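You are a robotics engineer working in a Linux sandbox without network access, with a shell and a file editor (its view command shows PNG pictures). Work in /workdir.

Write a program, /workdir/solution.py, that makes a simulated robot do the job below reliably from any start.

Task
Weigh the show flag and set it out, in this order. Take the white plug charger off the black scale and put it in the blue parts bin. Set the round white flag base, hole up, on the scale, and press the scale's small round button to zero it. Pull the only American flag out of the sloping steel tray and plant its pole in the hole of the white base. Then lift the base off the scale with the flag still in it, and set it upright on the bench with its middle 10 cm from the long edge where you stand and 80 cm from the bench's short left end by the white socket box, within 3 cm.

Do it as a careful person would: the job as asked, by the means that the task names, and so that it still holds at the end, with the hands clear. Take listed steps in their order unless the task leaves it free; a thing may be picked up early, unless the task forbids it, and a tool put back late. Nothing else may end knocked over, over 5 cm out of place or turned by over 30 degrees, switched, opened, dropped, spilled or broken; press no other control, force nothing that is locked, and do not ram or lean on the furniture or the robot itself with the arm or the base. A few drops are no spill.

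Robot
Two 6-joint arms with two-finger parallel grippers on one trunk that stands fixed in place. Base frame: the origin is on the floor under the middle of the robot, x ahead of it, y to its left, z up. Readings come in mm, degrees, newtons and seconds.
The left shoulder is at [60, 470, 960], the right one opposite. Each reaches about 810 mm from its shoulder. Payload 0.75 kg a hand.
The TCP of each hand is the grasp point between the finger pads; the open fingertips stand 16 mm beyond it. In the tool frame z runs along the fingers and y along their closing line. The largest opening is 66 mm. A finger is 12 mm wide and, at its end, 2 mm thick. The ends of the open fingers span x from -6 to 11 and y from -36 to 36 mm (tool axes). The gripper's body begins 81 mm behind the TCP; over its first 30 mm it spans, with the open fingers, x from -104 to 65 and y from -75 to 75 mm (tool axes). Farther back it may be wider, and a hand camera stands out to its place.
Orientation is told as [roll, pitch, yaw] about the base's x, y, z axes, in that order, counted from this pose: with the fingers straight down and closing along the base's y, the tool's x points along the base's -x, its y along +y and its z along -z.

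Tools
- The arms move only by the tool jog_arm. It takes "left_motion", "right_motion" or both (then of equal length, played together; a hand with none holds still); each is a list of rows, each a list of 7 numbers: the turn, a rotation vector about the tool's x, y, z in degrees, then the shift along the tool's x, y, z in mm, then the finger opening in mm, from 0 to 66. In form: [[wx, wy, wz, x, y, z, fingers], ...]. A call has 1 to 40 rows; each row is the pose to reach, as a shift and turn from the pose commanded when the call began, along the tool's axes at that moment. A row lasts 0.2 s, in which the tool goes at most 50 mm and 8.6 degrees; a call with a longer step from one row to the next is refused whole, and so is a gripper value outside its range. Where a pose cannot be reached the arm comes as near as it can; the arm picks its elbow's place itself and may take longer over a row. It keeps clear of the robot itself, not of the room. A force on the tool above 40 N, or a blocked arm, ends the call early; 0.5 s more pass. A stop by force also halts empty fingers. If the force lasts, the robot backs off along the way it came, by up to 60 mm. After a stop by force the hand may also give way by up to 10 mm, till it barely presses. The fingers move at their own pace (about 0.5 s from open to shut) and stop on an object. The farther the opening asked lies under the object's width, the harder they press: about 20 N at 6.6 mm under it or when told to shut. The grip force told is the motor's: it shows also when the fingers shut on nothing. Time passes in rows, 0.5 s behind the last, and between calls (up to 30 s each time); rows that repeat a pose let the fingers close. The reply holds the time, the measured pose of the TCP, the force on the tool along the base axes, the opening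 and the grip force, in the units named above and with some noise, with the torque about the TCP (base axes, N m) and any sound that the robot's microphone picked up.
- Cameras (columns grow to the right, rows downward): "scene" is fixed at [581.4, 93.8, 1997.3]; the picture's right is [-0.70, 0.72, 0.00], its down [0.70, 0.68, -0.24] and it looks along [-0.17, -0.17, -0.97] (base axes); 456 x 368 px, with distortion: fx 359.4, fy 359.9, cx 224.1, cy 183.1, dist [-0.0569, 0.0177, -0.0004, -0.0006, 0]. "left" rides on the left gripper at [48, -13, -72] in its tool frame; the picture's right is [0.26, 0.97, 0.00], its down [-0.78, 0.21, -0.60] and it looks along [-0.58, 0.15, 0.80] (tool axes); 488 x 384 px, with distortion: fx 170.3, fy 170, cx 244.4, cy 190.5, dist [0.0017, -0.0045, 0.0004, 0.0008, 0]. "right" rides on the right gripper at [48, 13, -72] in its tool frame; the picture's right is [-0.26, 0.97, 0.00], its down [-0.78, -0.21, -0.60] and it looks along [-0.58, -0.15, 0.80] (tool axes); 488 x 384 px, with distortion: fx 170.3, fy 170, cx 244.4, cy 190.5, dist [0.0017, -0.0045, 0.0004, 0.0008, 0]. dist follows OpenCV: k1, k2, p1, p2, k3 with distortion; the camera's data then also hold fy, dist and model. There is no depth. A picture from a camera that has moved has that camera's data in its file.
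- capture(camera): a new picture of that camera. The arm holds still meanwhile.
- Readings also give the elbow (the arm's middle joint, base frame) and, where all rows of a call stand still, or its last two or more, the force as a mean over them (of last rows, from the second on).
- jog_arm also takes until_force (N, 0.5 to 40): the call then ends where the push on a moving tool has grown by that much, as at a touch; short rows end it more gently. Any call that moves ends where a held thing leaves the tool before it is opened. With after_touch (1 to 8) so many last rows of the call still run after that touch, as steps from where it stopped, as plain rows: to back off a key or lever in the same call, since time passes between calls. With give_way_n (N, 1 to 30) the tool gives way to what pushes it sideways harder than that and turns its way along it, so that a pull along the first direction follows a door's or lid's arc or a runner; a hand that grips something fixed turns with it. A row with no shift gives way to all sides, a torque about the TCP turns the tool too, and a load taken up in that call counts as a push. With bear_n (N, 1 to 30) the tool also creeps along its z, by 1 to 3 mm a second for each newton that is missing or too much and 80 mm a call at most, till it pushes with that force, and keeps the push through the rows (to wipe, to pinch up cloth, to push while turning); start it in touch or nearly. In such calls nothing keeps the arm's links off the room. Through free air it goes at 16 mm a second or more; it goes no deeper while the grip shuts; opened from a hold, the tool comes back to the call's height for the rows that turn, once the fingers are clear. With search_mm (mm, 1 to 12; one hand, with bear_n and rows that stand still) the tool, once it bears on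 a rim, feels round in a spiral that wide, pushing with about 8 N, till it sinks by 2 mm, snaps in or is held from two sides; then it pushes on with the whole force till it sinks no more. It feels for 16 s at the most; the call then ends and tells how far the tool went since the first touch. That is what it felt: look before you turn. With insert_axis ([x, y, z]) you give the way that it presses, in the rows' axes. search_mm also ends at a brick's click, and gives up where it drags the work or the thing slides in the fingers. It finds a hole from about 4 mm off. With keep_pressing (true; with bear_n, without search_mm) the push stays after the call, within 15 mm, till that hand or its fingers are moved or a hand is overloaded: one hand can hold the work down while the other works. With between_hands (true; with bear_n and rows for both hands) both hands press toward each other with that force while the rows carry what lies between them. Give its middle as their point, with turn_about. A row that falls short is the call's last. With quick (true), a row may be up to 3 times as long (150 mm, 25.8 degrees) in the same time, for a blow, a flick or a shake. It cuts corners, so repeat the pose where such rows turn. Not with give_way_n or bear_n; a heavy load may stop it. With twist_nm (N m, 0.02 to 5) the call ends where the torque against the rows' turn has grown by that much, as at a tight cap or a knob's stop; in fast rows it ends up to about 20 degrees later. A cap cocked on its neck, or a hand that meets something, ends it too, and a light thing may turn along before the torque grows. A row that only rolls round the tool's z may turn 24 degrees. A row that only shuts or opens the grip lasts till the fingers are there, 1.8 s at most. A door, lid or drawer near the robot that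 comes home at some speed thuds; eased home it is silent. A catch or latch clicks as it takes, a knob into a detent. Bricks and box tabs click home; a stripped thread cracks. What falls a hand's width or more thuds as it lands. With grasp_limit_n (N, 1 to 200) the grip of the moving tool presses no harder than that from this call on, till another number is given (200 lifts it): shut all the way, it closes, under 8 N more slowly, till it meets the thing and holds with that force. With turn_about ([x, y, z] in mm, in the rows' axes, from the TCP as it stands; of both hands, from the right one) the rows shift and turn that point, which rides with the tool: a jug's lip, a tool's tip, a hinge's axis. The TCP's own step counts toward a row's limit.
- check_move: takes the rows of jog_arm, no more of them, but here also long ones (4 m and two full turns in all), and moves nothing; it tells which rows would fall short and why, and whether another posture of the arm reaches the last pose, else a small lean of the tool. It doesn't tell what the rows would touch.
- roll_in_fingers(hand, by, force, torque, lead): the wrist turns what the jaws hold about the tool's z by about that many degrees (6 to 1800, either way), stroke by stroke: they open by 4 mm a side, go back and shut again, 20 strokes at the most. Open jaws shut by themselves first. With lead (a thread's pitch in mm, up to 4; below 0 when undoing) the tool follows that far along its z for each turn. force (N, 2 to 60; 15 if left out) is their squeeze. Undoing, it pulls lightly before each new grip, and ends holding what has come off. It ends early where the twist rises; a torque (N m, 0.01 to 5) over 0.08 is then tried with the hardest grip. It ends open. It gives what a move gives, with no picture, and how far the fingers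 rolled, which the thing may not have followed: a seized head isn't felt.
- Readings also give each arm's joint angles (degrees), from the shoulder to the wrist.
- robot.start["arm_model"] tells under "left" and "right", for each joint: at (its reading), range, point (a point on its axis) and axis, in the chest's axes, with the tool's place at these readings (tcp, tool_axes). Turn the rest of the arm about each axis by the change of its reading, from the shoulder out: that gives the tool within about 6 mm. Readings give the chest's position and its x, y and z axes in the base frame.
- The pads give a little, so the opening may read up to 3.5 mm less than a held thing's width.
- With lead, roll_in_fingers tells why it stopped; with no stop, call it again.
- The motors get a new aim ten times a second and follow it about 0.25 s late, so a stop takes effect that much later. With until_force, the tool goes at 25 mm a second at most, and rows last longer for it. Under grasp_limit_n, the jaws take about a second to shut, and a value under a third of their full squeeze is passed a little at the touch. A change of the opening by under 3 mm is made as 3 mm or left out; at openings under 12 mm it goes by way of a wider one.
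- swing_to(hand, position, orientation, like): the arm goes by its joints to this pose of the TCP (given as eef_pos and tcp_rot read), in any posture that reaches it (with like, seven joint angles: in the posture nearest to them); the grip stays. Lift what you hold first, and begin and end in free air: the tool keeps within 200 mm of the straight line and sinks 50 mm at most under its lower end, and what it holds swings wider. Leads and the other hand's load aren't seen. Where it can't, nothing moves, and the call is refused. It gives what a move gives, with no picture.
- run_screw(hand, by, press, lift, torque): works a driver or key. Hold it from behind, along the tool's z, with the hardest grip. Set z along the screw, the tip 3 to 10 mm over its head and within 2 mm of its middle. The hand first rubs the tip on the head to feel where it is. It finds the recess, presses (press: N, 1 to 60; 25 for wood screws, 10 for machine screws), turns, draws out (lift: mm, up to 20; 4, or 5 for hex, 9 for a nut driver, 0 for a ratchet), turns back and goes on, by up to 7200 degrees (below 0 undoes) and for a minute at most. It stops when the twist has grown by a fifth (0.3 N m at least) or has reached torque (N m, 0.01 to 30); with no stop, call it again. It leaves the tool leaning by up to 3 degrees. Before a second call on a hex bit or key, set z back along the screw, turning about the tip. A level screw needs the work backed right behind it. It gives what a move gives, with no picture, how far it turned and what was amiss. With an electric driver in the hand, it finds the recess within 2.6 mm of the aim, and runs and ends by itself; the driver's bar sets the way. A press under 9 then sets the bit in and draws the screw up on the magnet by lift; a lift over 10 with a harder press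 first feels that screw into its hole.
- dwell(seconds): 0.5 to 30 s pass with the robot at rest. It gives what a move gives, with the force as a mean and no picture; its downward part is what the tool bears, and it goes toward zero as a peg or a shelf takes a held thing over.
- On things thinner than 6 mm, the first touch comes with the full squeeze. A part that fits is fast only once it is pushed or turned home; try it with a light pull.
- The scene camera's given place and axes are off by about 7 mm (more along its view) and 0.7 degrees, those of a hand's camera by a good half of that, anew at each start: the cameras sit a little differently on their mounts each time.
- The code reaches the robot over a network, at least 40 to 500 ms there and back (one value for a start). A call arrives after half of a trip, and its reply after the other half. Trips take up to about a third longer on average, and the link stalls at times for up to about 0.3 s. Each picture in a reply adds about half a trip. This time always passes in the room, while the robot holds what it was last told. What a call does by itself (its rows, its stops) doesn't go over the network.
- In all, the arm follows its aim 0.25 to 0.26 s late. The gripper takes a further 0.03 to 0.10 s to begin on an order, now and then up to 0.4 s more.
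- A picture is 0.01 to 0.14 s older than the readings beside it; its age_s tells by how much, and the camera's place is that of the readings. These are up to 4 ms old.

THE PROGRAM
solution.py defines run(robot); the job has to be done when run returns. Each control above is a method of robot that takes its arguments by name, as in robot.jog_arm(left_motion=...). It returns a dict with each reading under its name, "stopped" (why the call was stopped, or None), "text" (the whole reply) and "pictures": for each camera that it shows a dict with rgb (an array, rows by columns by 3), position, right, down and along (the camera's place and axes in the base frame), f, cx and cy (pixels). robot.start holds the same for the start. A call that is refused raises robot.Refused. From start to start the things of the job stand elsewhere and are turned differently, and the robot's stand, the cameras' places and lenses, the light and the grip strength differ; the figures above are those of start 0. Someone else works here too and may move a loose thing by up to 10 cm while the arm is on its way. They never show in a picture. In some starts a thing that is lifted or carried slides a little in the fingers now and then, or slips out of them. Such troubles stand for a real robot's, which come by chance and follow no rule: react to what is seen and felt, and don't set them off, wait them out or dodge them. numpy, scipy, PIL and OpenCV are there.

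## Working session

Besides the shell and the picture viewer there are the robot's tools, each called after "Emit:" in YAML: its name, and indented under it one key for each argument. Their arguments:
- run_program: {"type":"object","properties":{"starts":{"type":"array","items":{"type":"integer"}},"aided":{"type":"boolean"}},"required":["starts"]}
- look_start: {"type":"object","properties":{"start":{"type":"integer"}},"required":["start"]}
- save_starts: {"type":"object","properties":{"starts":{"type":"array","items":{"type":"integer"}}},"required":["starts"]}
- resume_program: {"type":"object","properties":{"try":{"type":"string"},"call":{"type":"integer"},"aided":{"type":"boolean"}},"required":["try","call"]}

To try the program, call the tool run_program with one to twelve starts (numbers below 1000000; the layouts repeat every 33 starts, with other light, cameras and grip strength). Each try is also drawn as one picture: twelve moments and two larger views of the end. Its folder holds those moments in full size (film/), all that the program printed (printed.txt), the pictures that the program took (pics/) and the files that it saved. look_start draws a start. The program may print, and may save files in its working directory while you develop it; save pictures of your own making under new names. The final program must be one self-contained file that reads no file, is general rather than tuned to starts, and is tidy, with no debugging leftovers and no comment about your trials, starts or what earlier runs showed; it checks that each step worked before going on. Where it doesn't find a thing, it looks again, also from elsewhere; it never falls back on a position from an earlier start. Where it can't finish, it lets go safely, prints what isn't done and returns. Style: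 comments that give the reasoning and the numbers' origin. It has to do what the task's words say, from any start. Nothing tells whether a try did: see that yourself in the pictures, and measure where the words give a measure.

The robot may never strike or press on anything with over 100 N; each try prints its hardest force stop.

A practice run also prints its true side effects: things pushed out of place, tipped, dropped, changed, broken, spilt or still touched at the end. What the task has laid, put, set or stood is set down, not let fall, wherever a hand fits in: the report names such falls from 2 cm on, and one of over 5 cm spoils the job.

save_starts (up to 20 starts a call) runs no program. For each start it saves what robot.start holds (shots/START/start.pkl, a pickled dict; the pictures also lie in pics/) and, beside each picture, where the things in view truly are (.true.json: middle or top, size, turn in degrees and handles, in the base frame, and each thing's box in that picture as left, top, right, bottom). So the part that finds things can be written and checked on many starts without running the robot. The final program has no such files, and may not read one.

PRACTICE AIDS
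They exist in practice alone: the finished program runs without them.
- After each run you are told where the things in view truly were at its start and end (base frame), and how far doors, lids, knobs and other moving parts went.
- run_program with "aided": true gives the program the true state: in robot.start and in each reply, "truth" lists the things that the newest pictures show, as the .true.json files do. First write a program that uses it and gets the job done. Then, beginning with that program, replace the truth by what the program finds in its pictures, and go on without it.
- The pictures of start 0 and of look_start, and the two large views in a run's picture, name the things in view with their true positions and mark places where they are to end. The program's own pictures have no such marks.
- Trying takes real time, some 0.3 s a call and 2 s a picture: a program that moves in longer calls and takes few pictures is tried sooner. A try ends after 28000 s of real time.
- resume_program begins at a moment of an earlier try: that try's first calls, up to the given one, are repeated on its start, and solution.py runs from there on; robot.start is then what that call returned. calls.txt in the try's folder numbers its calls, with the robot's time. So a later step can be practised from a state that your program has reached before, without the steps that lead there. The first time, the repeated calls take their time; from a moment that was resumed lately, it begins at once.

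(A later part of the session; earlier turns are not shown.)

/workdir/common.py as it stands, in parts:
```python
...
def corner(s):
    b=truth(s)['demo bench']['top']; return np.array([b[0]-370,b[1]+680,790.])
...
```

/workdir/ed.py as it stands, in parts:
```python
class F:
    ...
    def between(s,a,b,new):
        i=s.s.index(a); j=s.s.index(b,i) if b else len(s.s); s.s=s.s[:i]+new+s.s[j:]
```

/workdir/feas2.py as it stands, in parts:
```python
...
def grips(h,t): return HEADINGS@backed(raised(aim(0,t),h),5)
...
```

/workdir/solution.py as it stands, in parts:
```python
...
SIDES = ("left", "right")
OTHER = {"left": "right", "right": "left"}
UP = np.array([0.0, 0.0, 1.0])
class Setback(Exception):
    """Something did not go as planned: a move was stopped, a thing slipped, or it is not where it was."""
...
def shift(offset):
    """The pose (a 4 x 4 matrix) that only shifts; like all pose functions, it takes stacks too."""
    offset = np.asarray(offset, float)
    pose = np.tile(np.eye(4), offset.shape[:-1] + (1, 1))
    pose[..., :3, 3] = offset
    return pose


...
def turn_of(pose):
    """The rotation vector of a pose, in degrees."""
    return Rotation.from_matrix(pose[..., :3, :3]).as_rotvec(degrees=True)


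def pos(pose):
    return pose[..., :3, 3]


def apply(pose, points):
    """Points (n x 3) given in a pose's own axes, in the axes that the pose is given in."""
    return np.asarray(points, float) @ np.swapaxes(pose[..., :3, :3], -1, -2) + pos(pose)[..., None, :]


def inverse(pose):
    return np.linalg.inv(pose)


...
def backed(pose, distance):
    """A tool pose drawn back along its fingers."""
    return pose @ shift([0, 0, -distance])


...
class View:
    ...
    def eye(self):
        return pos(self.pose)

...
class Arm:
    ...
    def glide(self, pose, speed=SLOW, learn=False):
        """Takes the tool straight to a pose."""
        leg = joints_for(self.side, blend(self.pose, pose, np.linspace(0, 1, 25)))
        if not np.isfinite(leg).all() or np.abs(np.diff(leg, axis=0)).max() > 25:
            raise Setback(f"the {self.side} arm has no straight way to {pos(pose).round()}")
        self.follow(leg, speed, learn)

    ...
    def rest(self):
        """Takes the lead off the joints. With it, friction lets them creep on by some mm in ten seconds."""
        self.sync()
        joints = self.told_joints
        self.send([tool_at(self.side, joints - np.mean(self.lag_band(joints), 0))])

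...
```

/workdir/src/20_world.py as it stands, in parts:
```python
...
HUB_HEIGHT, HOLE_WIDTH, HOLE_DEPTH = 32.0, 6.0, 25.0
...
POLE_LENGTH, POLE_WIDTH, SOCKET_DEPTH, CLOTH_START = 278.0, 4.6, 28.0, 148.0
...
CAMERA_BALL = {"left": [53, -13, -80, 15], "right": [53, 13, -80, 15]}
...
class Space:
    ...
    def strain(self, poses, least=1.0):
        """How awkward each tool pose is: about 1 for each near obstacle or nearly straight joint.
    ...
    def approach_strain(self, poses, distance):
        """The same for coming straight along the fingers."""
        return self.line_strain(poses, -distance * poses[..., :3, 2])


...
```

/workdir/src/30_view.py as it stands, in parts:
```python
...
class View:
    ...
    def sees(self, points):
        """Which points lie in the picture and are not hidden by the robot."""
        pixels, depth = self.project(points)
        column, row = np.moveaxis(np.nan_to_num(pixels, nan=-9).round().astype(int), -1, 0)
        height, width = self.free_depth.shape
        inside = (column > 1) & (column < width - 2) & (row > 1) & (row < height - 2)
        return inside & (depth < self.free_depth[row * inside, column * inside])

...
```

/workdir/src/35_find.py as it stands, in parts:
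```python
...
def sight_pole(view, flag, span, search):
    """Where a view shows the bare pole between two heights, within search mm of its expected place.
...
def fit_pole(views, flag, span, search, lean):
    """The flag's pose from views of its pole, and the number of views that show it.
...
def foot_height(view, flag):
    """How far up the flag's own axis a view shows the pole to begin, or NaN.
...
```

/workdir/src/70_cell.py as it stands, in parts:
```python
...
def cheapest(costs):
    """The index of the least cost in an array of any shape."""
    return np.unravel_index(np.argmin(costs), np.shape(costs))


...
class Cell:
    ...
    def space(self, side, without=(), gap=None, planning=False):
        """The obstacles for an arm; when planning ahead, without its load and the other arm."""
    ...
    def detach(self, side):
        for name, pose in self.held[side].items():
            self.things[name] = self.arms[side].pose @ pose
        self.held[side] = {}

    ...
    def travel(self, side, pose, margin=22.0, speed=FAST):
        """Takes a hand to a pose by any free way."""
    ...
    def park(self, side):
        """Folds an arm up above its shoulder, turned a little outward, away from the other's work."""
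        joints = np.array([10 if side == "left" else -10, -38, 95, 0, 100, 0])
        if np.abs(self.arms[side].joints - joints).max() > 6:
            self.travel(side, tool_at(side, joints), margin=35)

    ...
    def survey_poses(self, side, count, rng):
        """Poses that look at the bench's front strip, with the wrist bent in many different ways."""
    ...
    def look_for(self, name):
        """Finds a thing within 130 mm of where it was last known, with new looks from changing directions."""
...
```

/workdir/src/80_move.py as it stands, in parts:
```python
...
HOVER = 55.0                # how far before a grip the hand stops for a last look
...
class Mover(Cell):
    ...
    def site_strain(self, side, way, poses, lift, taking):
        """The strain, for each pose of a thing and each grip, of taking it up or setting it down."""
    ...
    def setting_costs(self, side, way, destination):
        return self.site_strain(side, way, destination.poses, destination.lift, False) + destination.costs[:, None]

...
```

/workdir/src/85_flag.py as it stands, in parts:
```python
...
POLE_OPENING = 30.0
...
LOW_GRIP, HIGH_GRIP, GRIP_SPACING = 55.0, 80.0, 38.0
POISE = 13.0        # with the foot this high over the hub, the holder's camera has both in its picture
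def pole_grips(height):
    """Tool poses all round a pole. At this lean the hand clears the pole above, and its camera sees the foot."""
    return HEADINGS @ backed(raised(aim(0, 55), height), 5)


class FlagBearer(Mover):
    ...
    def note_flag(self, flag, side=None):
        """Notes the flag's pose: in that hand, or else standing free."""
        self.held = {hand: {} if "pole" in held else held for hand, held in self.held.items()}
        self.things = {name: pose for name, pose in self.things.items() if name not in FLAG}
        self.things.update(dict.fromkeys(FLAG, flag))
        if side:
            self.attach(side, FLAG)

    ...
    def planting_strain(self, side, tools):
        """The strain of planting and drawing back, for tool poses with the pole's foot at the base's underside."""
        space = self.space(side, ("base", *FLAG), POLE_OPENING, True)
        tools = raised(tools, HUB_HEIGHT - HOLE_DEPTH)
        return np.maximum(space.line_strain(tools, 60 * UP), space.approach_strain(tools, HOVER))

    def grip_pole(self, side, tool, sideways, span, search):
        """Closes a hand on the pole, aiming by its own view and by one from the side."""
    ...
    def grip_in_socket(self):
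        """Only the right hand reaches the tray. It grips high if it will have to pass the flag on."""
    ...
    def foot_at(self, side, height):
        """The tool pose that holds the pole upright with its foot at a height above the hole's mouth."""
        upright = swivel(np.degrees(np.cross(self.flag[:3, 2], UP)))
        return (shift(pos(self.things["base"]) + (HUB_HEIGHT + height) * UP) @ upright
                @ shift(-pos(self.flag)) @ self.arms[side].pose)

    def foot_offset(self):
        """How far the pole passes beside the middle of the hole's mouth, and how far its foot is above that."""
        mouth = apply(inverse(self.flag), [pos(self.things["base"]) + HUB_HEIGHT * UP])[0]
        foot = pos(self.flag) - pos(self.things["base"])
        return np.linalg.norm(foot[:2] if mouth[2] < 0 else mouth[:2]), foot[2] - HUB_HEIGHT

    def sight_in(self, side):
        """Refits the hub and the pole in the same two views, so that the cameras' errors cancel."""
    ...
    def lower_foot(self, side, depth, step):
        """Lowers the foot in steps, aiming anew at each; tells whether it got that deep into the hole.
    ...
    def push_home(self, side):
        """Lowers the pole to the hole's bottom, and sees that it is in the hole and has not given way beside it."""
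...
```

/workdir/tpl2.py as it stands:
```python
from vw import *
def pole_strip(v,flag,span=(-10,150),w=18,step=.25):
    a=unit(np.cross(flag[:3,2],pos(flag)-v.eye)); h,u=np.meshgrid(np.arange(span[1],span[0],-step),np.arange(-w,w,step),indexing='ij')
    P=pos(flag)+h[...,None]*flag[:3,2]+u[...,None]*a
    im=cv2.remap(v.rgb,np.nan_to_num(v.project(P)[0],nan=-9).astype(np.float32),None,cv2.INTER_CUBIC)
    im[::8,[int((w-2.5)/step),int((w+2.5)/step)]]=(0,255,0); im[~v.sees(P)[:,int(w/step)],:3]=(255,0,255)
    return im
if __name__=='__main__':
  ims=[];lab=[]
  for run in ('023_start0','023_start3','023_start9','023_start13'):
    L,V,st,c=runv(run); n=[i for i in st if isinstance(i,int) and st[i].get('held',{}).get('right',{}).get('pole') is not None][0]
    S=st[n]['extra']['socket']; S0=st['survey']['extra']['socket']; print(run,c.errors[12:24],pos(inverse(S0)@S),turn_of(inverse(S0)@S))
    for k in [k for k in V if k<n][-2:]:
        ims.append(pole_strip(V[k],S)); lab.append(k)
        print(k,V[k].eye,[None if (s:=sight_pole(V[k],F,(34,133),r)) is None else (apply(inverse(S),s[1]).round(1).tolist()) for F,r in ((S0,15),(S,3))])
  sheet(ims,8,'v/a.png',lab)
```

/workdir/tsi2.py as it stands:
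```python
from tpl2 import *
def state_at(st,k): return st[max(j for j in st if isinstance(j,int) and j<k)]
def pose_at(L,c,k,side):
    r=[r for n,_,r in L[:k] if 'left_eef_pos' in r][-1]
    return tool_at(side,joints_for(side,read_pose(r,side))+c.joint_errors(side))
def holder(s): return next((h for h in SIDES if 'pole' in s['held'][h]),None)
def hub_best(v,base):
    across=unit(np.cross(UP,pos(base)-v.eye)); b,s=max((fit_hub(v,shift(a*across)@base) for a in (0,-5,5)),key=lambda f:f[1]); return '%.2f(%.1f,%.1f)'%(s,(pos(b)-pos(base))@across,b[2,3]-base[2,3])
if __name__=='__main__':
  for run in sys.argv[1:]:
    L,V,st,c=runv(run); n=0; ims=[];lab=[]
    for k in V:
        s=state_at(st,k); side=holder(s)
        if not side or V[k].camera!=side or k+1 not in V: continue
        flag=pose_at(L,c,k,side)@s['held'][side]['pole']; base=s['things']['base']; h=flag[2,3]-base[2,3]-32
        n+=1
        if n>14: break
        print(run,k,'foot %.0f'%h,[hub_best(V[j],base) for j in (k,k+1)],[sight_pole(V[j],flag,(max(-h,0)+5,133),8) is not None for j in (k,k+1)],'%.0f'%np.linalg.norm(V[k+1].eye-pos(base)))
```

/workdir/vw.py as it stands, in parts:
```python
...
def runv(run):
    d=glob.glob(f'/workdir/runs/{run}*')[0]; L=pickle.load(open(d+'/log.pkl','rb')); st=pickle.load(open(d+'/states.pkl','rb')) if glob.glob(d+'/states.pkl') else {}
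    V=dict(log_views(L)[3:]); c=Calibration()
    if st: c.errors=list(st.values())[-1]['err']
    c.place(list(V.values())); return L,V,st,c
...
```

```bash
cd /workdir && export OMP_NUM_THREADS=1 && python - <<'E'
from ed import F
with F('20_world.py') as r:
    r("TRAY = shift([204, -1100, 184])","TRAY = shift([206, -1100, 184])")
    r('''        return np.vstack([np.maximum(to_boxes - balls[:, 3], self.floors[:, None]), to_arm - balls[:, 3]])''',
      '''        return np.vstack([to_boxes, to_arm]) - balls[:, 3]''')
    r('''            result[part] = apart.reshape(len(apart), len(part), -1).min(2).T''',
      '''            result[part] = np.maximum(apart.reshape(len(apart), len(part), -1).min(2).T, [*self.floors, -np.inf])''')
with F('35_find.py') as r:
    r("shift([corner[0] + 4, corner[1] - 4, 0])","shift([corner[0] + 6, corner[1] - 6, 0])")
with F('70_cell.py') as r:
    r('''        self.lost = set()                               # things whose noted pose is only a guess
''','''        self.lost = set()                               # things whose noted pose is only a guess
        self.setbacks = 0                               # in the present step
        self.rng = np.random.default_rng(0)

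    def varied(self, costs):
        """After a setback chance has a say in each choice, so that a plan that failed is not just repeated."""
        return costs + self.rng.uniform(0, 0.5 * self.setbacks, np.shape(costs))
''')
    r("cost = space.strain(poses, 25) + 2 * np.log(far / distance) + np.abs(roll) / 300","cost = self.varied(space.strain(poses, 25) + 2 * np.log(far / distance) + np.abs(roll) / 300)")
    r("def survey_poses(self, side, count, rng):","def survey_poses(self, side, count):")
    r("        tries = 4000\n","        tries, rng = 4000, self.rng\n")
with F('80_move.py') as r:
    r("""            costs = taking + [self.setting_costs(side, way, place).min(0, initial=np.inf) for side in SIDES]""",
      """            costs = self.varied(taking + [self.setting_costs(side, way, place).min(0, initial=np.inf) for side in SIDES])""")
    r("""        guise = way.guises[np.argmin(self.site_strain(side, way, self.things[name] @ way.guises, 30, True)[:, 0]
                                     + way.penalties)] @ way.grips[0]
        tool = self.things[name] @ guise
""","""        guises = self.things[name] @ way.guises
        costs = self.site_strain(side, way, guises, 30, True)[:, 0] + way.penalties
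        tool = guises[np.argmin(self.varied(costs))] @ way.grips[0]
""")
    r("tool = tools[np.argmin(costs)]\n        (self.carry","tool = tools[np.argmin(self.varied(costs))]\n        (self.carry")
with F('85_flag.py') as r:
    r.between("    def grip_in_socket(self):","    def draw_out",'''    def grip_in_socket(self):
        """Only the right hand reaches the tray. It grips high if it will have to pass the flag on."""
        self.note_flag(self.socket)
        direct = np.isfinite(self.planting_strain("right", self.things["base"] @ pole_grips(LOW_GRIP))).any()
        tools = self.flag @ pole_grips(LOW_GRIP if direct else HIGH_GRIP)
        costs = self.space("right", ("pole",), POLE_OPENING, True).approach_strain(tools, HOVER)
        tool, span = tools[np.argmin(self.varied(costs))], (SOCKET_DEPTH + 6, CLOTH_START - 25)
        self.park("left")
        eyes = [pos(backed(tool, 99))] * 2
        for _ in range(3):
            sideways = self.look_at(["right"], pos(self.flag @ shift(70 * UP)), 70, (52, 64, 76), 20, eyes)
            if sight_pole(sideways, self.flag, span, 12):
                break
            eyes.append(sideways.eye)
        self.note_flag(self.grip_pole("right", tool, sideways, span, 12), "right")
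        self.socket = self.flag

''')
    r('''        flag, count = fit_pole([sideways, self.view(side)], self.flag, span, search, 3)
        if count < 2:''','''        flag, count = fit_pole([sideways, self.view(side)], self.flag, span, search, 2)
        if count < 2 or self.socket is not None and np.linalg.norm(turn_of(inverse(self.flag) @ flag)) > 3.5:''')
    r.between("        arm.glide(shift((SOCKET_DEPTH + 35) * axis) @ start)","    def hand_over",'''        for height in (30, 45):
            arm.glide(shift((SOCKET_DEPTH + height) * axis) @ start)
            if self.sight_foot("right"):
                self.socket = None
                return
        arm.glide(start)
        self.detach("right")
        raise Setback("the flag has not come out of its socket")

    def sight_foot(self, side):
        """Tells whether a hand's camera shows the foot of the pole it holds, and notes any slip."""
        view = self.view(side)
        flag, count = fit_pole([view], self.flag, (15, CLOTH_START - 15), 4, 2)
        height = foot_height(view, flag)
        print('   foot', count, height)
        if not (count and height > -22):
            return False
        self.note_flag(flag @ shift(height * UP), side)
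        return True

''')
    r('''        self.note_flag(self.flag @ shift(np.nan_to_num(foot_height(self.view(side), self.flag)) * UP), side)
''','''        self.sight_foot(side)
''')
    r("tools[np.argmin(costs)], HUB_HEIGHT + 40))","tools[np.argmin(self.varied(costs))], HUB_HEIGHT + 40))")
    r.between("        stands = self.viewpoints(OTHER[side]","    def confirm_flag",'''        eyes = [eye] * 3
        for _ in range(3):
            self.go_look([OTHER[side]], pos(self.things["base"]) + 45 * UP, 70, (52, 64, 76), 20, eyes)
            self.arms[OTHER[side]].rest()
            for _ in range(6):
                if not self.sight_in(side):
                    break
                if self.lower_foot(side, 5, 3.5) and self.push_home(side):
                    return
                arm.glide(self.foot_at(side, POISE))
                arm.rest()
            eyes.append(self.eye(OTHER[side]))
            self.look_for("base")
            if self.foot_offset()[0] > 10:
                raise Setback("the base has been moved")
        raise Setback("the pole does not go into the hole")

''')
    r('''        eye = apply(arm.pose, [CAMERA_BALL[side][:3]])[0]
        eyes = [eye] * 3
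''','''        eyes = [self.eye(side)] * 3
''')
with F('70_cell.py') as r:
    r.between("    def look_at(self, sides","    def survey_poses",'''    def go_look(self, sides, target, distance=110.0, tilts=(0, 15, 30, 45), size=60.0, unlike=()):
        """Points whichever of these hands gets the best view at a place, and tells which."""
        best = [(*first, side) for side in sides
                if (first := next(self.viewpoints(side, target, distance, tilts, size, unlike), None))]
        if not best:
            raise Setback(f"no hand can get a look at {np.round(target)}")
        pose, _, side = min(best, key=lambda option: option[1])
        self.travel(side, pose, 25)
        return side

    def look_at(self, *arguments, **options):
        return self.view(self.go_look(*arguments, **options))

''')
    r('''    def viewpoints(''','''    def eye(self, side):
        return apply(self.arms[side].pose, [CAMERA_BALL[side][:3]])[0]

    def viewpoints(''')
with F('90_job.py') as r:
    r("        self.rng = np.random.default_rng(0)\n","")
    r("self.survey_poses(side, 10, self.rng)","self.survey_poses(side, 10)")
    r("side, best = cheapest(costs)","side, best = cheapest(self.varied(costs))")
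    r('''    for attempt in range(tries):
        try:
            if attempt:''','''    for job.setbacks in range(tries):
        try:
            if job.setbacks:''')
    r("if attempt == tries - 1:","if job.setbacks == tries - 1:")
E
python build.py state t4 log; python -c "import ast;ast.parse(open('solution.py').read())"
```

```text
(no output)
```

Emit:
run_program:
  starts: [0,3,9,13]
  aided: true

```text
start 0: the program ran to its end; ended at 557 s after 241 calls; force stops 0; side effects: none; picture: runs/024_start0/film.png
truly, at the start (base frame, mm): plug charger middle [569.0, 220.0, 820.0], turned 90.0 degrees; parts bin middle [487.0, 383.0, 822.0], turned -86.0 degrees; flag desk stand middle [533.0, 37.0, 806.0], turned 59.0 degrees; kitchen scale pan top [597.0, 200.0, 808.0], turned -90.0 degrees; kitchen scale tare button middle [493.0, 145.0, 809.0], slid to -0.0 (shut 0.0, open 2.0); small american flag middle [539.0, -280.0, 1082.0], turned -57.0 degrees; white stand's hole top [533.0, 37.0, 797.0], turned 59.0 degrees; demo bench top [710.0, 160.0, 790.0], turned 90.0 degrees; flag cloth middle [500.0, -328.0, 1110.0], its own corners [[541.0, -286.0, 1093.0], [463.0, -361.0, 1035.0], [428.0, -297.0, 1094.0], [540.0, -310.0, 1191.0]], 41% lying open; locating pin middle [524.0, -418.0, 951.0], turned 90.0 degrees; locating pin middle [524.0, -434.0, 947.0], turned 90.0 degrees; locating pin middle [524.0, -450.0, 943.0], turned 90.0 degrees; locating pin middle [524.0, -466.0, 939.0], turned 90.0 degrees; locating pin middle [524.0, -482.0, 934.0], turned 90.0 degrees; locating pin middle [557.0, -354.0, 968.0], turned 90.0 degrees
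truly, at the end (base frame, mm): plug charger middle [490.0, 386.0, 815.0], turned 97.0 degrees; parts bin middle [487.0, 383.0, 822.0], turned -86.0 degrees; flag desk stand middle [435.0, 44.0, 806.0], turned -7.0 degrees; kitchen scale pan top [597.0, 200.0, 808.0], turned -90.0 degrees; kitchen scale tare button middle [493.0, 145.0, 809.0], slid to -0.0 (shut 0.0, open 2.0); small american flag middle [439.0, 39.0, 937.0], turned 4.0 degrees; white stand's hole top [435.0, 44.0, 797.0], turned -7.0 degrees; demo bench top [710.0, 160.0, 790.0], turned 90.0 degrees; locating pin middle [557.0, -354.0, 968.0], turned 90.0 degrees; degreaser spray middle [410.0, 750.0, 925.0], turned -70.0 degrees; sponge bowl middle [410.0, 575.0, 815.0], turned 90.0 degrees
truly, parts that move: kitchen scale tare button slides from 0 (shut) to 2 (open) mm: -0 at the start, -0 to 2 on the way, -0 at the end; degreaser spray trigger turns from 0 (shut) to 20 (open) degrees: -0 at the start, -0 to -0 on the way, -0 at the end; turntable plate turns from 0 (shut) to 360 (open) degrees: 0.3 at the start, 0.3 to 0.3 on the way, 0.3 at the end
== [66] survey
white 1870
== [87] charger_to_bin
   [97] STOP stopped in row 13 (left hand): the held thing left the tool; the commanded pose is now the measured one
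Trying again: left arm: stopped in row 13 (left hand): the held thing left the tool; the commanded pose is now the measured one.
   look_for base
== [124] base_to_scale
   [131] heard: click
zero 0.9242833
== [136] zero_scale
   pull 0.0 0
   pull 3.7 0
   pull 8.8 0
   pull 12.7 0
   pull 17.6 0
   pull 23.1 0
   pull 28.3 0
   foot 1 -0.14599024077142997
   foot 1 2.347733200065856

   sight base [-1.4   0.78] foot [-1.98  2.49] rise 0.5 hi 0.2 lean [ 0.37 -1.05] dist 238 cross -92
  0.8/10.9  0.4/7.9  0.7/5.0  0.4/1.1  0.2/-2.0  0.3/-5.1  0.5/-10.9  0.2/-16.9  0.5/-23.6
   sight base [-0.7   0.64] foot [-1.07  1.8 ] rise 0.1 hi 0.2 lean [ 1.11 -0.44] dist 238 cross -92
  0.3/1.9  0.2/-2.2  0.7/-6.5  0.5/-11.6  0.3/-16.0  0.7/-22.0  0.7/-23.8
   sight base [-0.29 -0.57] foot [ 1.03 -0.97] rise 0.0 hi 0.7 lean [-0.12  0.72] dist 237 cross -91
== [219] plant_flag
goal miss [ 0.46 -2.42  0.14]
== [241] set_out
calls 241 pics 65 cpu 19

start 3: the program ran to its end; ended at 848 s after 598 calls; force stops 0; side effects: flag is still touched; picture: runs/024_start3/film.png
truly, at the start (base frame, mm): plug charger middle [480.0, 198.0, 820.0], turned 90.0 degrees; parts bin middle [419.0, 328.0, 822.0], turned -92.0 degrees; flag desk stand middle [586.0, -91.0, 806.0], turned 7.0 degrees; kitchen scale pan top [508.0, 178.0, 808.0], turned -90.0 degrees; kitchen scale tare button middle [404.0, 123.0, 809.0], slid to -0.0 (shut 0.0, open 2.0); small american flag middle [539.0, -380.0, 1082.0], turned -57.0 degrees; white stand's hole top [586.0, -91.0, 797.0], turned 7.0 degrees; demo bench top [710.0, 60.0, 790.0], turned 90.0 degrees; flag cloth middle [500.0, -428.0, 1110.0], its own corners [[541.0, -386.0, 1093.0], [463.0, -461.0, 1035.0], [428.0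, -397.0, 1094.0], [540.0, -410.0, 1191.0]], 41% lying open; locating pin middle [524.0, -518.0, 951.0], turned 90.0 degrees; locating pin middle [524.0, -534.0, 947.0], turned 90.0 degrees; locating pin middle [524.0, -550.0, 943.0], turned 90.0 degrees; locating pin middle [524.0, -566.0, 939.0], turned 90.0 degrees; degreaser spray middle [410.0, 650.0, 925.0], turned -70.0 degrees; locating pin middle [524.0, -582.0, 934.0], turned 90.0 degrees; sponge bowl middle [410.0, 475.0, 815.0], turned 90.0 degrees
truly, at the end (base frame, mm): plug charger middle [425.0, 335.0, 816.0], turned 88.0 degrees; parts bin middle [419.0, 328.0, 822.0], turned -92.0 degrees; flag desk stand middle [531.0, 164.0, 824.0], turned 21.0 degrees; kitchen scale pan top [508.0, 178.0, 808.0], turned -90.0 degrees; small american flag middle [531.0, 166.0, 955.0], turned 163.0 degrees; white stand's hole top [531.0, 164.0, 815.0], turned 21.0 degrees; demo bench top [710.0, 60.0, 790.0], turned 90.0 degrees; kitchen scale middle [490.0, 178.0, 799.0], turned -90.0 degrees; flag cloth middle [543.0, 210.0, 988.0], its own corners [[527.0, 167.0, 967.0], [552.0, 260.0, 914.0], [615.0, 205.0, 957.0], [528.0, 170.0, 1069.0]], 48% lying open; locating pin middle [752.0, 97.0, 845.0], turned 90.0 degrees; locating pin middle [752.0, 79.0, 845.0], turned 90.0 degrees; locating pin middle [752.0, 61.0, 845.0], turned 90.0 degrees; hex key middle [780.0, 180.0, 792.0], turned 170.0 degrees; locating pin middle [752.0, 43.0, 845.0], turned 90.0 degrees; pin block middle [770.0, 70.0, 803.0], turned 90.0 degrees; turntable plate middle [699.0, 449.0, 832.0], turned to 0.3 degrees (shut 0.0, open 360.0)
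truly, parts that move: kitchen scale tare button slides from 0 (shut) to 2 (open) mm: -0 at the start, -0 to 2 on the way, -0 at the end; degreaser spray trigger turns from 0 (shut) to 20 (open) degrees: -0 at the start, -0 to -0 on the way, -0 at the end; turntable plate turns from 0 (shut) to 360 (open) degrees: 0.3 at the start, 0.3 to 0.3 on the way, 0.3 at the end
 (row 1: the arm would meet the other arm; short by 8.0 mm and 2.0 degrees)
   [572] the left forearm leant on something, up to 11 N
  7.6/-21.6   [573] left hand out of reach, approached as far as the arm can: row 1 (row 1: the arm would meet the other arm; short by 17.0 mm and 3.0 degrees)
   [573] the left forearm leant on something, up to 10 N
   [574] left hand out of reach, approached as far as the arm can: row 1 (row 1: the arm would meet the other arm; short by 8.0 mm and 1.0 degrees)
   [574] the left forearm leant on something, up to 9 N
  7.6/-21.6   [575] left hand out of reach, approached as far as the arm can: row 1 (row 1: the arm would meet the other arm; short by 11.0 mm and 2.0 degrees)
   [575] the left forearm leant on something, up to 9 N
  7.7/-21.6   [576] left hand out of reach, approached as far as the arm can: row 1 (row 1: the arm would meet the other arm; short by 23.0 mm and 3.0 degrees)
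   [576] the left forearm leant on something, up to 9 N
   [579] left hand out of reach, approached as far as the arm can: row 1 (row 1: the arm would meet the other arm; short by 15.0 mm and 1.0 degrees)
   [579] the left forearm leant on something, up to 9 N
   [580] left hand out of reach, approached as far as the arm can: row 1 (row 1: the arm would meet the other arm; short by 20.0 mm and 0.0 degrees)
   [580] the left forearm leant on something, up to 9 N
   look_for base
   [581] the left forearm leant on something, up to 5 N
   look_for base
Trying again: the pole does not go into the hole.
Trying again: the left arm finds no way to carry its load to [523. 169. 924.].
Trying again: the left arm finds no way to carry its load to [524. 167. 924.].
Trying again: the left arm finds no way to carry its load to [524. 167. 924.].
^^^^
  File "solution.py", line 2045, in persist
    return step()
  File "solution.py", line 2009, in plant_flag
    self.insert_pole(side)
    ~~~~~~~~~~~~~~~~^^^^^^
  File "solution.py", line 1846, in insert_pole
    self.poise_pole(side)
    ~~~~~~~~~~~~~~~^^^^^^
  File "solution.py", line 1835, in poise_pole
    self.carry(side, raised(tools[np.argmin(self.varied(costs))], HUB_HEIGHT + 40))
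    ~~~~~~~~~~^^^^^^^^^^^^^^^^^^^^^^^^^^^^^^^^^^^^^^^^^^^^^^^^^^^^^^^^^^^^^^^^^^^^^
  File "solution.py", line 1309, in carry
    raise Setback(f"the {side} arm finds no way to carry its load to {pos(pose).round()}")
<run_path>.Setback: the left arm finds no way to carry its load to [524. 168. 924.]

calls 598 pics 147 cpu 40

start 9: the program ran to its end; ended at 437 s after 196 calls; force stops 0; side effects: none; picture: runs/024_start9/film.png
truly, at the start (base frame, mm): plug charger middle [572.0, -180.0, 820.0], turned 90.0 degrees; parts bin middle [494.0, -21.0, 822.0], turned -59.0 degrees; flag desk stand middle [606.0, -423.0, 806.0], turned -68.0 degrees; kitchen scale pan top [600.0, -200.0, 808.0], turned -90.0 degrees; kitchen scale tare button middle [496.0, -255.0, 809.0], slid to -0.0 (shut 0.0, open 2.0); small american flag middle [539.0, -680.0, 1082.0], turned -57.0 degrees; white stand's hole top [606.0, -423.0, 797.0], turned -68.0 degrees; demo bench top [710.0, -240.0, 790.0], turned 90.0 degrees; degreaser spray middle [410.0, 350.0, 925.0], turned -70.0 degrees; lid middle [400.0, 670.0, 818.0], turned 100.0 degrees; display turntable plug middle [605.0, 379.0, 880.0], turned 0.0 degrees
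truly, at the end (base frame, mm): plug charger middle [487.0, -17.0, 819.0], turned 108.0 degrees; parts bin middle [494.0, -21.0, 822.0], turned -59.0 degrees; flag desk stand middle [432.0, -348.0, 806.0], turned -50.0 degrees; kitchen scale pan top [600.0, -200.0, 808.0], turned -90.0 degrees; kitchen scale tare button middle [496.0, -255.0, 809.0], slid to -0.0 (shut 0.0, open 2.0); small american flag middle [438.0, -349.0, 937.0], turned 64.0 degrees; white stand's hole top [432.0, -348.0, 797.0], turned -50.0 degrees; demo bench top [710.0, -240.0, 790.0], turned 90.0 degrees; flag cloth middle [483.0, -367.0, 969.0], its own corners [[441.0, -345.0, 949.0], [532.0, -381.0, 895.0], [472.0, -438.0, 939.0], [446.0, -346.0, 1050.0]], 47% lying open; degreaser spray middle [410.0, 350.0, 925.0], turned -70.0 degrees
truly, parts that move: kitchen scale tare button slides from 0 (shut) to 2 (open) mm: -0 at the start, -0 to 2 on the way, -0 at the end; turntable plate turns from 0 (shut) to 360 (open) degrees: 0.4 at the start, 0.4 to 0.4 on the way, 0.4 at the end; degreaser spray trigger turns from 0 (shut) to 20 (open) degrees: -0 at the start, -0 to -0 on the way, -0 at the end
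== [60] survey
white 2103
== [84] charger_to_bin
   look_for base
Trying again: the base has been moved.
== [115] base_to_scale
   [124] heard: click
zero 0.24386959
zero 0.93098664
== [131] zero_scale
   pull 0.1 0
   pull 7.1 0
   pull 14.8 0
   pull 21.4 0
   pull 29.2 0
   foot 1 1.473084273569302
   foot 1 0.4597378218455961

   sight base [0.07 0.54] foot [0.93 1.43] rise -2.4 hi 1.9 lean [-1.04 -0.78] dist 232 cross 90
  1.1/4.2  0.5/0.2  0.5/-3.2  0.5/-7.5  0.6/-12.9  1.3/-18.6  0.7/-23.3
   sight base [ 0.79 -0.52] foot [-0.6  -1.64] rise 0.0 hi 1.9 lean [-0.02  1.45] dist 233 cross 88
== [174] plant_flag
goal miss [-0.44  3.82 -1.16]
== [196] set_out
calls 196 pics 60 cpu 14

start 13: the program ran to its end; ended at 1600 s after 1464 calls; force stops 0; side effects: flag is still touched; picture: runs/024_start13/film.png
truly, at the start (base frame, mm): plug charger middle [430.0, -161.0, 820.0], turned 90.0 degrees; parts bin middle [380.0, -31.0, 822.0], turned -90.0 degrees; flag desk stand middle [570.0, -356.0, 806.0], turned 73.0 degrees; kitchen scale pan top [458.0, -181.0, 808.0], turned -90.0 degrees; kitchen scale tare button middle [354.0, -236.0, 809.0], slid to -0.0 (shut 0.0, open 2.0); small american flag middle [490.0, -730.0, 1082.0], turned -57.0 degrees; white stand's hole top [570.0, -356.0, 797.0], turned 73.0 degrees; demo bench top [660.0, -290.0, 790.0], turned 90.0 degrees; degreaser spray trigger middle [347.0, 335.0, 1015.0], turned to -0.0 degrees (shut 0.0, open 20.0); degreaser spray middle [360.0, 300.0, 925.0], turned -70.0 degrees; flag cloth middle [450.0, -777.0, 1110.0], its own corners [[492.0, -736.0, 1093.0], [414.0, -811.0, 1035.0], [378.0, -747.0, 1094.0], [490.0, -760.0, 1191.0]], 41% lying open; lid middle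 [350.0, 620.0, 818.0], turned 100.0 degrees; flag cloth middle [674.0, 309.0, 968.0], its own corners [[715.0, 323.0, 949.0], [640.0, 285.0, 889.0], [633.0, 373.0, 940.0], [711.0, 321.0, 1050.0]], 37% lying open
truly, at the end (base frame, mm): plug charger middle [381.0, -23.0, 817.0], turned 91.0 degrees; parts bin middle [380.0, -31.0, 822.0], turned -90.0 degrees; flag desk stand middle [465.0, -153.0, 824.0], turned 72.0 degrees; kitchen scale pan top [458.0, -181.0, 808.0], turned -90.0 degrees; kitchen scale tare button middle [354.0, -236.0, 809.0], slid to -0.0 (shut 0.0, open 2.0); small american flag middle [465.0, -152.0, 989.0], turned 119.0 degrees; white stand's hole top [465.0, -153.0, 815.0], turned 72.0 degrees; demo bench top [660.0, -290.0, 790.0], turned 90.0 degrees; kitchen scale middle [440.0, -181.0, 799.0], turned -90.0 degrees; washer middle [405.0, -53.0, 795.0], turned 0.0 degrees; nut middle [359.0, -54.0, 798.0], turned 0.0 degrees; bolt middle [380.0, -16.0, 803.0], turned 0.0 degrees; flag cloth middle [504.0, -128.0, 1023.0], its own corners [[463.0, -148.0, 1001.0], [546.0, -96.0, 950.0], [553.0, -180.0, 991.0], [465.0, -148.0, 1103.0]], 48% lying open; sponge bowl middle [360.0, 125.0, 815.0], turned 90.0 degrees; hex key middle [730.0, -170.0, 792.0], turned 170.0 degrees; pin block middle [720.0, -280.0, 803.0], turned 90.0 degrees
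truly, parts that move: kitchen scale tare button slides from 0 (shut) to 2 (open) mm: -0 at the start, -0 to 2 on the way, -0 at the end; degreaser spray trigger turns from 0 (shut) to 20 (open) degrees: -0 at the start, -0 to -0 on the way, -0 at the end; turntable plate turns from 0 (shut) to 360 (open) degrees: 0.3 at the start, 0.3 to 0.3 on the way, 0.3 at the end
se [-0.23  0.44] foot [-0.19  0.32] rise -0.5 hi -1.7 lean [0.21 0.54] dist 202 cross 89
  1.7/6.3  1.1/2.4  0.6/-0.5  0.6/-4.8  0.5/-9.0  0.7/-14.7  0.9/-19.7  1.9/-23.4
   sight base [-1.52  1.93] foot [ 0.08 -0.12] rise -0.1 hi -1.6 lean [0.13 0.67] dist 200 cross 89
  0.7/6.7  0.9/2.5  0.7/-0.7  0.5/-5.0  0.5/-10.5  0.8/-17.0  0.6/-22.7
   sight base [-0.79 -0.23] foot [-0.03  0.34] rise 0.4 hi -2.1 lean [0.14 0.27] dist 200 cross 89
  0.8/7.6  0.7/3.4  0.7/-0.5  0.4/-4.5  0.8/-7.3  0.7/-12.4  0.5/-17.1  0.6/-22.2
   sight base [-1.73 -0.43] foot [-0.22 -0.74] rise 0.1 hi -1.8 lean [0.26 0.74] dist 199 cross 89
  0.2/6.8  0.3/2.9  0.1/0.4  1.4/0.6  1.2/0.6
   sight base [0.96 0.65] foot [0.83 0.65] rise -0.5 hi -1.7 lean [ 0.07 -0.12] dist 199 cross 87
  2.5/6.2  1.5/3.7  1.4/0.2  0.5/-3.3  0.6/-6.5  1.1/-12.1  0.7/-17.7  1.1/-21.2  1.8/-23.8   look_for base

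   sight base [-0.11 -0.35] foot [-0.2   0.09] rise 0.2 hi -1.4 lean [0.3  0.29] dist 175 cross 91
  2.7/5.8  1.5/1.7  0.8/0.3  1.5/0.3
   sight base [1.44 1.  ] foot [0.11 0.2 ] rise 0.0 hi -1.7 lean [-0.04  0.39] dist 176 cross 88
  0.9/6.9  0.3/4.6  1.0/1.4  0.6/-3.1  0.5/-6.3  0.1/-12.1  0.4/-17.6  0.4/-23.8
   sight base [-1.39 -0.32] foot [-0.11 -0.66] rise -0.1 hi -1.7 lean [0.59 1.06] dist 175 cross 90
  1.0/8.0  1.1/4.2  0.7/0.4  0.8/-4.0  0.9/-8.2  0.7/-13.1  1.6/-16.1  0.7/-20.4  0.4/-23.8
   sight base [-1.97  0.59] foot [-0.17  0.27] rise 0.3 hi -2.0 lean [-0.1  -0.51] dist 173 cross 91
  2.5/7.2  1.0/3.0  0.1/-1.2  1.0/-3.8  0.3/-7.6  2.6/-10.3  0.3/-15.7  0.1/-20.4  0.6/-23.4
   sight base [-1.67  0.33] foot [-0.1   0.09] rise -0.1 hi -1.6 lean [0.25 0.49] dist 172 cross 92
  2.8/7.4  1.1/3.9  1.2/3.0  0.9/0.3  0.8/0.4  1.0/0.4
   sight base [ 0.9  -0.19] foot [-0.07 -0.09] rise 0.0 hi -1.7 lean [0.34 0.53] dist 173 cross 91
  1.7/6.9  1.6/2.7  0.7/-1.3  0.7/-3.9  0.4/-8.0  0.5/-12.7  0.6/-17.9  1.5/-22.2   look_for base
Traceback (most recent call last):
  File "solution.py", line 2097, in run
    try: _run(p)
         ~~~~^^^
  File "solution.py", line 2072, in run
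    persist(job, step); _mark(job, step.__name__)
    ~~~~~~~^^^^^^^^^^^
  File "solution.py", line 2045, in persist
    return step()
  File "solution.py", line 2009, in plant_flag
    self.insert_pole(side)
    ~~~~~~~~~~~~~~~~^^^^^^
  File "solution.py", line 1862, in insert_pole
    raise Setback("the pole does not go into the hole")
<run_path>.Setback: the pole does not go into the hole

calls 1463 pics 372 cpu 44
```

```bash
cd /workdir && export OMP_NUM_THREADS=1 && grep -n "" runs/024_start3/printed.txt | sed -n 1,60p | cut -c1-170; grep -n "leant\|meet" runs/024_start3/printed.txt | head -5 | cut -c1-200; cat > tdeep.py <<'E'
from tsi2 import *
for run in sys.argv[1:]:
    L,V,st,c=runv(run); n=0
    for k in V:
        if k-1 not in st: continue
        s=state_at(st,k); side=holder(s)
        if not side or V[k].camera!=side or k+1 not in V: continue
        flag=pose_at(L,c,k,side)@s['held'][side]['pole']; base=s['things']['base']; h=flag[2,3]-base[2,3]-32
        if h>-10: continue
        n+=1
        if n>5: break
        cnt=[int(V[j].sees(apply(flag,np.arange(-h+5,133,2.)[:,None]*UP)).sum()) for j in (k,k+1)]
        print(run,k,'foot %.0f'%h,'grip %.0f'%pos(inverse(s['held'][side]['pole']))[2],[hub_best(V[j],base) for j in (k,k+1)],[sight_pole(V[j],flag,(max(-h,0)+5,133),8) is not None for j in (k,k+1)],cnt)
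E
python tdeep.py 024_start3 024_start13 024_start0 024_start9
```

```text
1:== [63] survey
2:white 2182
3:== [83] charger_to_bin
4:== [124] base_to_scale
5:   [132] heard: click
6:zero 0.9202793
7:== [137] zero_scale
8:   pull 0.1 0
9:   pull 6.7 0
10:   pull 12.9 0
11:   pull 20.3 0
12:   pull 26.4 0
13:   foot 1 1.4389433641764666
14:   foot 0 1.2788183585229667
15:
16:   sight base [-1.82  0.38] foot [ 1.35 -0.09] rise -1.9 hi 2.7 lean [-0.33  1.02] dist 173 cross -78
17:  1.8/6.5  1.7/2.3  1.7/0.1  1.9/0.1  1.9/0.1
18:   sight base [-0.57 -0.4 ] foot [-0.05  0.38] rise 0.1 hi 2.7 lean [0.71 0.28] dist 173 cross -78
19:  0.8/5.9  0.4/1.5  0.9/-1.7  2.7/-2.4  0.6/-5.3  1.8/-13.0  1.2/-19.5  0.4/-23.9
20:   sight base [ 1.18 -1.87] foot [ 0.32 -0.21] rise -0.5 hi 2.8 lean [-0.71  0.47] dist 172 cross -77
21:  2.6/8.8  1.1/5.7  0.8/1.9  0.3/-0.7  1.7/-2.1  0.3/-5.7  0.6/-11.3  2.8/-13.8  1.1/-18.2  1.6/-19.9  0.3/-24.2
22:   sight base [-0.13 -0.04] foot [-0.41 -0.02] rise 0.7 hi 2.1 lean [ 1.36 -0.24] dist 174 cross -76
23:  1.9/6.4  2.3/5.2  0.4/2.5  1.0/-1.4  1.4/-3.5  0.2/-7.2  1.7/-11.0  0.9/-16.5  0.3/-21.0  1.9/-23.0
24:   sight base [ 1.61 -1.58] foot [-0.01  0.23] rise 0.3 hi 2.5 lean [0.13 0.5 ] dist 172 cross -75
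25:  2.8/7.7  0.2/4.8  0.7/1.1  0.1/-2.8  0.3/-5.3  0.6/-8.0  3.5/-8.0  1.2/-12.1  2.7/-12.6  2.2/-16.3  1.4/-18.2  1.7/-18.8  1.7/-19.1  3.1/-20.0  2.6/-21.9  3.0/-23.2
26:   sight base [-0.02  1.77] foot [0.07 0.25] rise 0.1 hi 2.6 lean [-0.02 -1.34] dist 178 cross -68
27:  1.4/4.3  1.4/1.7  0.9/1.1  1.7/0.9   look_for base
28:
29:   sight base [0.26 1.3 ] foot [0.18 0.1 ] rise 0.2 hi 2.6 lean [-0.08 -1.09] dist 237 cross -76
30:  0.8/5.0  0.8/1.6  1.5/-4.3  1.4/-9.1  0.9/-14.0  1.6/-17.8  0.1/-22.8
31:   sight base [-0.68 -0.85] foot [-0.28 -0.11] rise 0.1 hi 2.7 lean [ 0.38 -0.05] dist 238 cross -75
32:  0.8/6.9  2.1/1.3  1.5/-0.2  0.4/-3.9  0.3/-8.3  0.3/-13.2  3.6/-14.6  0.5/-19.2  2.4/-21.6  2.0/-22.7
33:   sight base [ 1.47 -2.07] foot [ 0.   -0.38] rise -0.1 hi 2.9 lean [0.38 0.93] dist 237 cross -74
34:  1.9/9.4  1.9/4.3  0.9/2.2  1.3/1.0  1.4/1.1
35:   sight base [ 0.01 -0.83] foot [0.4  0.74] rise -0.1 hi 2.4 lean [-0.76  0.08] dist 237 cross -73
36:  1.9/6.9  1.6/1.9  1.0/0.8  0.8/0.7
37:   sight base [ 0.53 -0.1 ] foot [-0.3  -0.81] rise 0.5 hi 2.8 lean [0.44 1.28] dist 237 cross -71
38:  0.5/8.6  1.3/6.6  1.0/3.7  1.4/1.6  2.1/1.3  2.2/1.3
39:   sight base [-0.22 -0.16] foot [0.04 0.05] rise -0.5 hi 2.8 lean [-0.39 -0.07] dist 237 cross -71
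40:  2.1/5.7  2.0/0.9  2.7/0.7  2.9/0.6   look_for base
41:
42:   sight base [0.14 1.22] foot [-0.51 -0.16] rise 0.2 hi 2.6 lean [1.91 0.58] dist 292 cross -62
43:  0.9/7.5  1.3/1.9  2.7/0.9  2.9/0.7
44:   sight base [-0.27  0.62] foot [-0.54 -0.02] rise -0.2 hi 2.4 lean [ 1.02 -0.08] dist 292 cross -61
45:  1.6/5.0  0.4/1.2  0.6/-2.3  1.3/-4.1  0.3/-6.3  0.9/-11.3  1.5/-17.6  2.5/-21.5  2.2/-23.4
46:   sight base [ 0.63 -1.43] foot [ 0.43 -0.02] rise 0.2 hi 2.6 lean [-0.16 -0.19] dist 291 cross -57
47:  2.6/7.1  1.9/3.3  2.6/1.0  3.1/1.0  3.1/0.9
48:   sight base [-0.31  1.93] foot [-0.24 -0.  ] rise 0.0 hi 2.7 lean [ 0.6  -0.09] dist 293 cross -58
49:  1.5/1.6  0.4/0.9  0.6/0.8
50:   sight base [ 2.6  -0.15] foot [0.46 0.41] rise -0.4 hi 2.6 lean [-0.04  0.4 ] dist 293 cross -57
51:  1.7/7.4  2.1/6.3  1.5/3.8  0.7/0.4  2.2/0.8  1.4/0.6
52:   sight base [-0.52  0.34] foot [-0.34 -0.3 ] rise 0.2 hi 2.6 lean [0.07 0.34] dist 294 cross -56
53:  1.8/7.4  2.2/5.1  2.6/0.9  2.6/0.6  2.0/0.5   look_for base
54:Trying again: the pole does not go into the hole.
55:   foot 0 1.7491441841644069
56:
57:   sight base [-0.44  1.08] foot [-0.25  0.35] rise -0.8 hi 2.5 lean [0.47 0.09] dist 292 cross -85
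58:  0.3/8.9  0.7/4.4  0.7/0.9  1.1/-3.3  2.0/-7.0  0.2/-12.4  1.6/-16.7  0.4/-22.4
59:   sight base [-0.08 -0.68] foot [-0.14 -0.21] rise 0.3 hi 2.4 lean [0.43 0.33] dist 293 cross -83
60:  0.2/6.7  0.3/2.5  0.1/-1.4  1.2/-6.4  1.2/-11.9  1.7/-17.2  1.0/-22.7
81:  2.8/9.6  1.8/4.4  0.8/2.1  0.9/-0.7  2.0/-3.3  1.1/-5.4  2.8/-6.1  2.7/-7.3  3.1/-8.4  3.9/-9.3  4.1/-10.0  3.6/-10.8  4.4/-11.2   [564] the left forearm leant on something, up to 5 N
82:  5.4/-13.3   [565] the left forearm leant on something, up to 5 N
83:  5.3/-14.4   [566] the left forearm leant on something, up to 7 N
84:  6.3/-15.6   [567] the left forearm leant on something, up to 8 N
85:  6.9/-16.9   [568] the left forearm leant on something, up to 10 N
024_start3 203 foot -23 grip 47 ['0.36(-0.5,2.7)', '0.72(-0.7,0.7)'] [False, True] [0, 25]
024_start3 221 foot -24 grip 48 ['0.35(-0.8,2.0)', '0.75(-0.4,0.4)'] [False, True] [0, 27]
024_start3 238 foot -22 grip 47 ['0.40(-2.6,3.0)', '0.67(-2.1,-0.2)'] [False, False] [0, 28]
024_start3 262 foot -23 grip 46 ['0.43(-3.2,3.4)', '0.58(-2.1,-0.6)'] [False, True] [0, 18]
024_start3 289 foot -23 grip 46 ['0.40(-0.7,2.7)', '0.74(-0.2,0.7)'] [False, True] [0, 43]
024_start13 291 foot -24 grip 58 ['0.63(0.9,-2.8)', '0.71(-1.1,-0.6)'] [False, True] [5, 44]
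024_start13 376 foot -25 grip 59 ['0.61(0.7,-2.3)', '0.72(-1.5,-0.3)'] [False, True] [5, 51]
024_start13 483 foot -24 grip 58 ['0.63(-0.7,-2.4)', '0.74(-1.8,0.7)'] [False, True] [4, 48]
024_start13 516 foot -25 grip 58 ['0.64(-0.8,-2.0)', '0.74(-0.5,1.1)'] [False, True] [4, 52]
024_start13 563 foot -24 grip 58 ['0.59(0.6,-3.1)', '0.73(-2.5,-0.7)'] [True, True] [6, 47]
024_start0 200 foot -24 grip 41 ['0.37(-0.1,-0.5)', '0.57(0.9,1.8)'] [True, True] [16, 47]
024_start0 214 foot -24 grip 40 ['0.48(-0.6,0.8)', '0.60(-0.3,1.7)'] [True, True] [17, 45]
024_start9 169 foot -23 grip 58 ['0.58(-0.9,2.1)', '0.88(0.1,2.0)'] [True, True] [8, 53]
```

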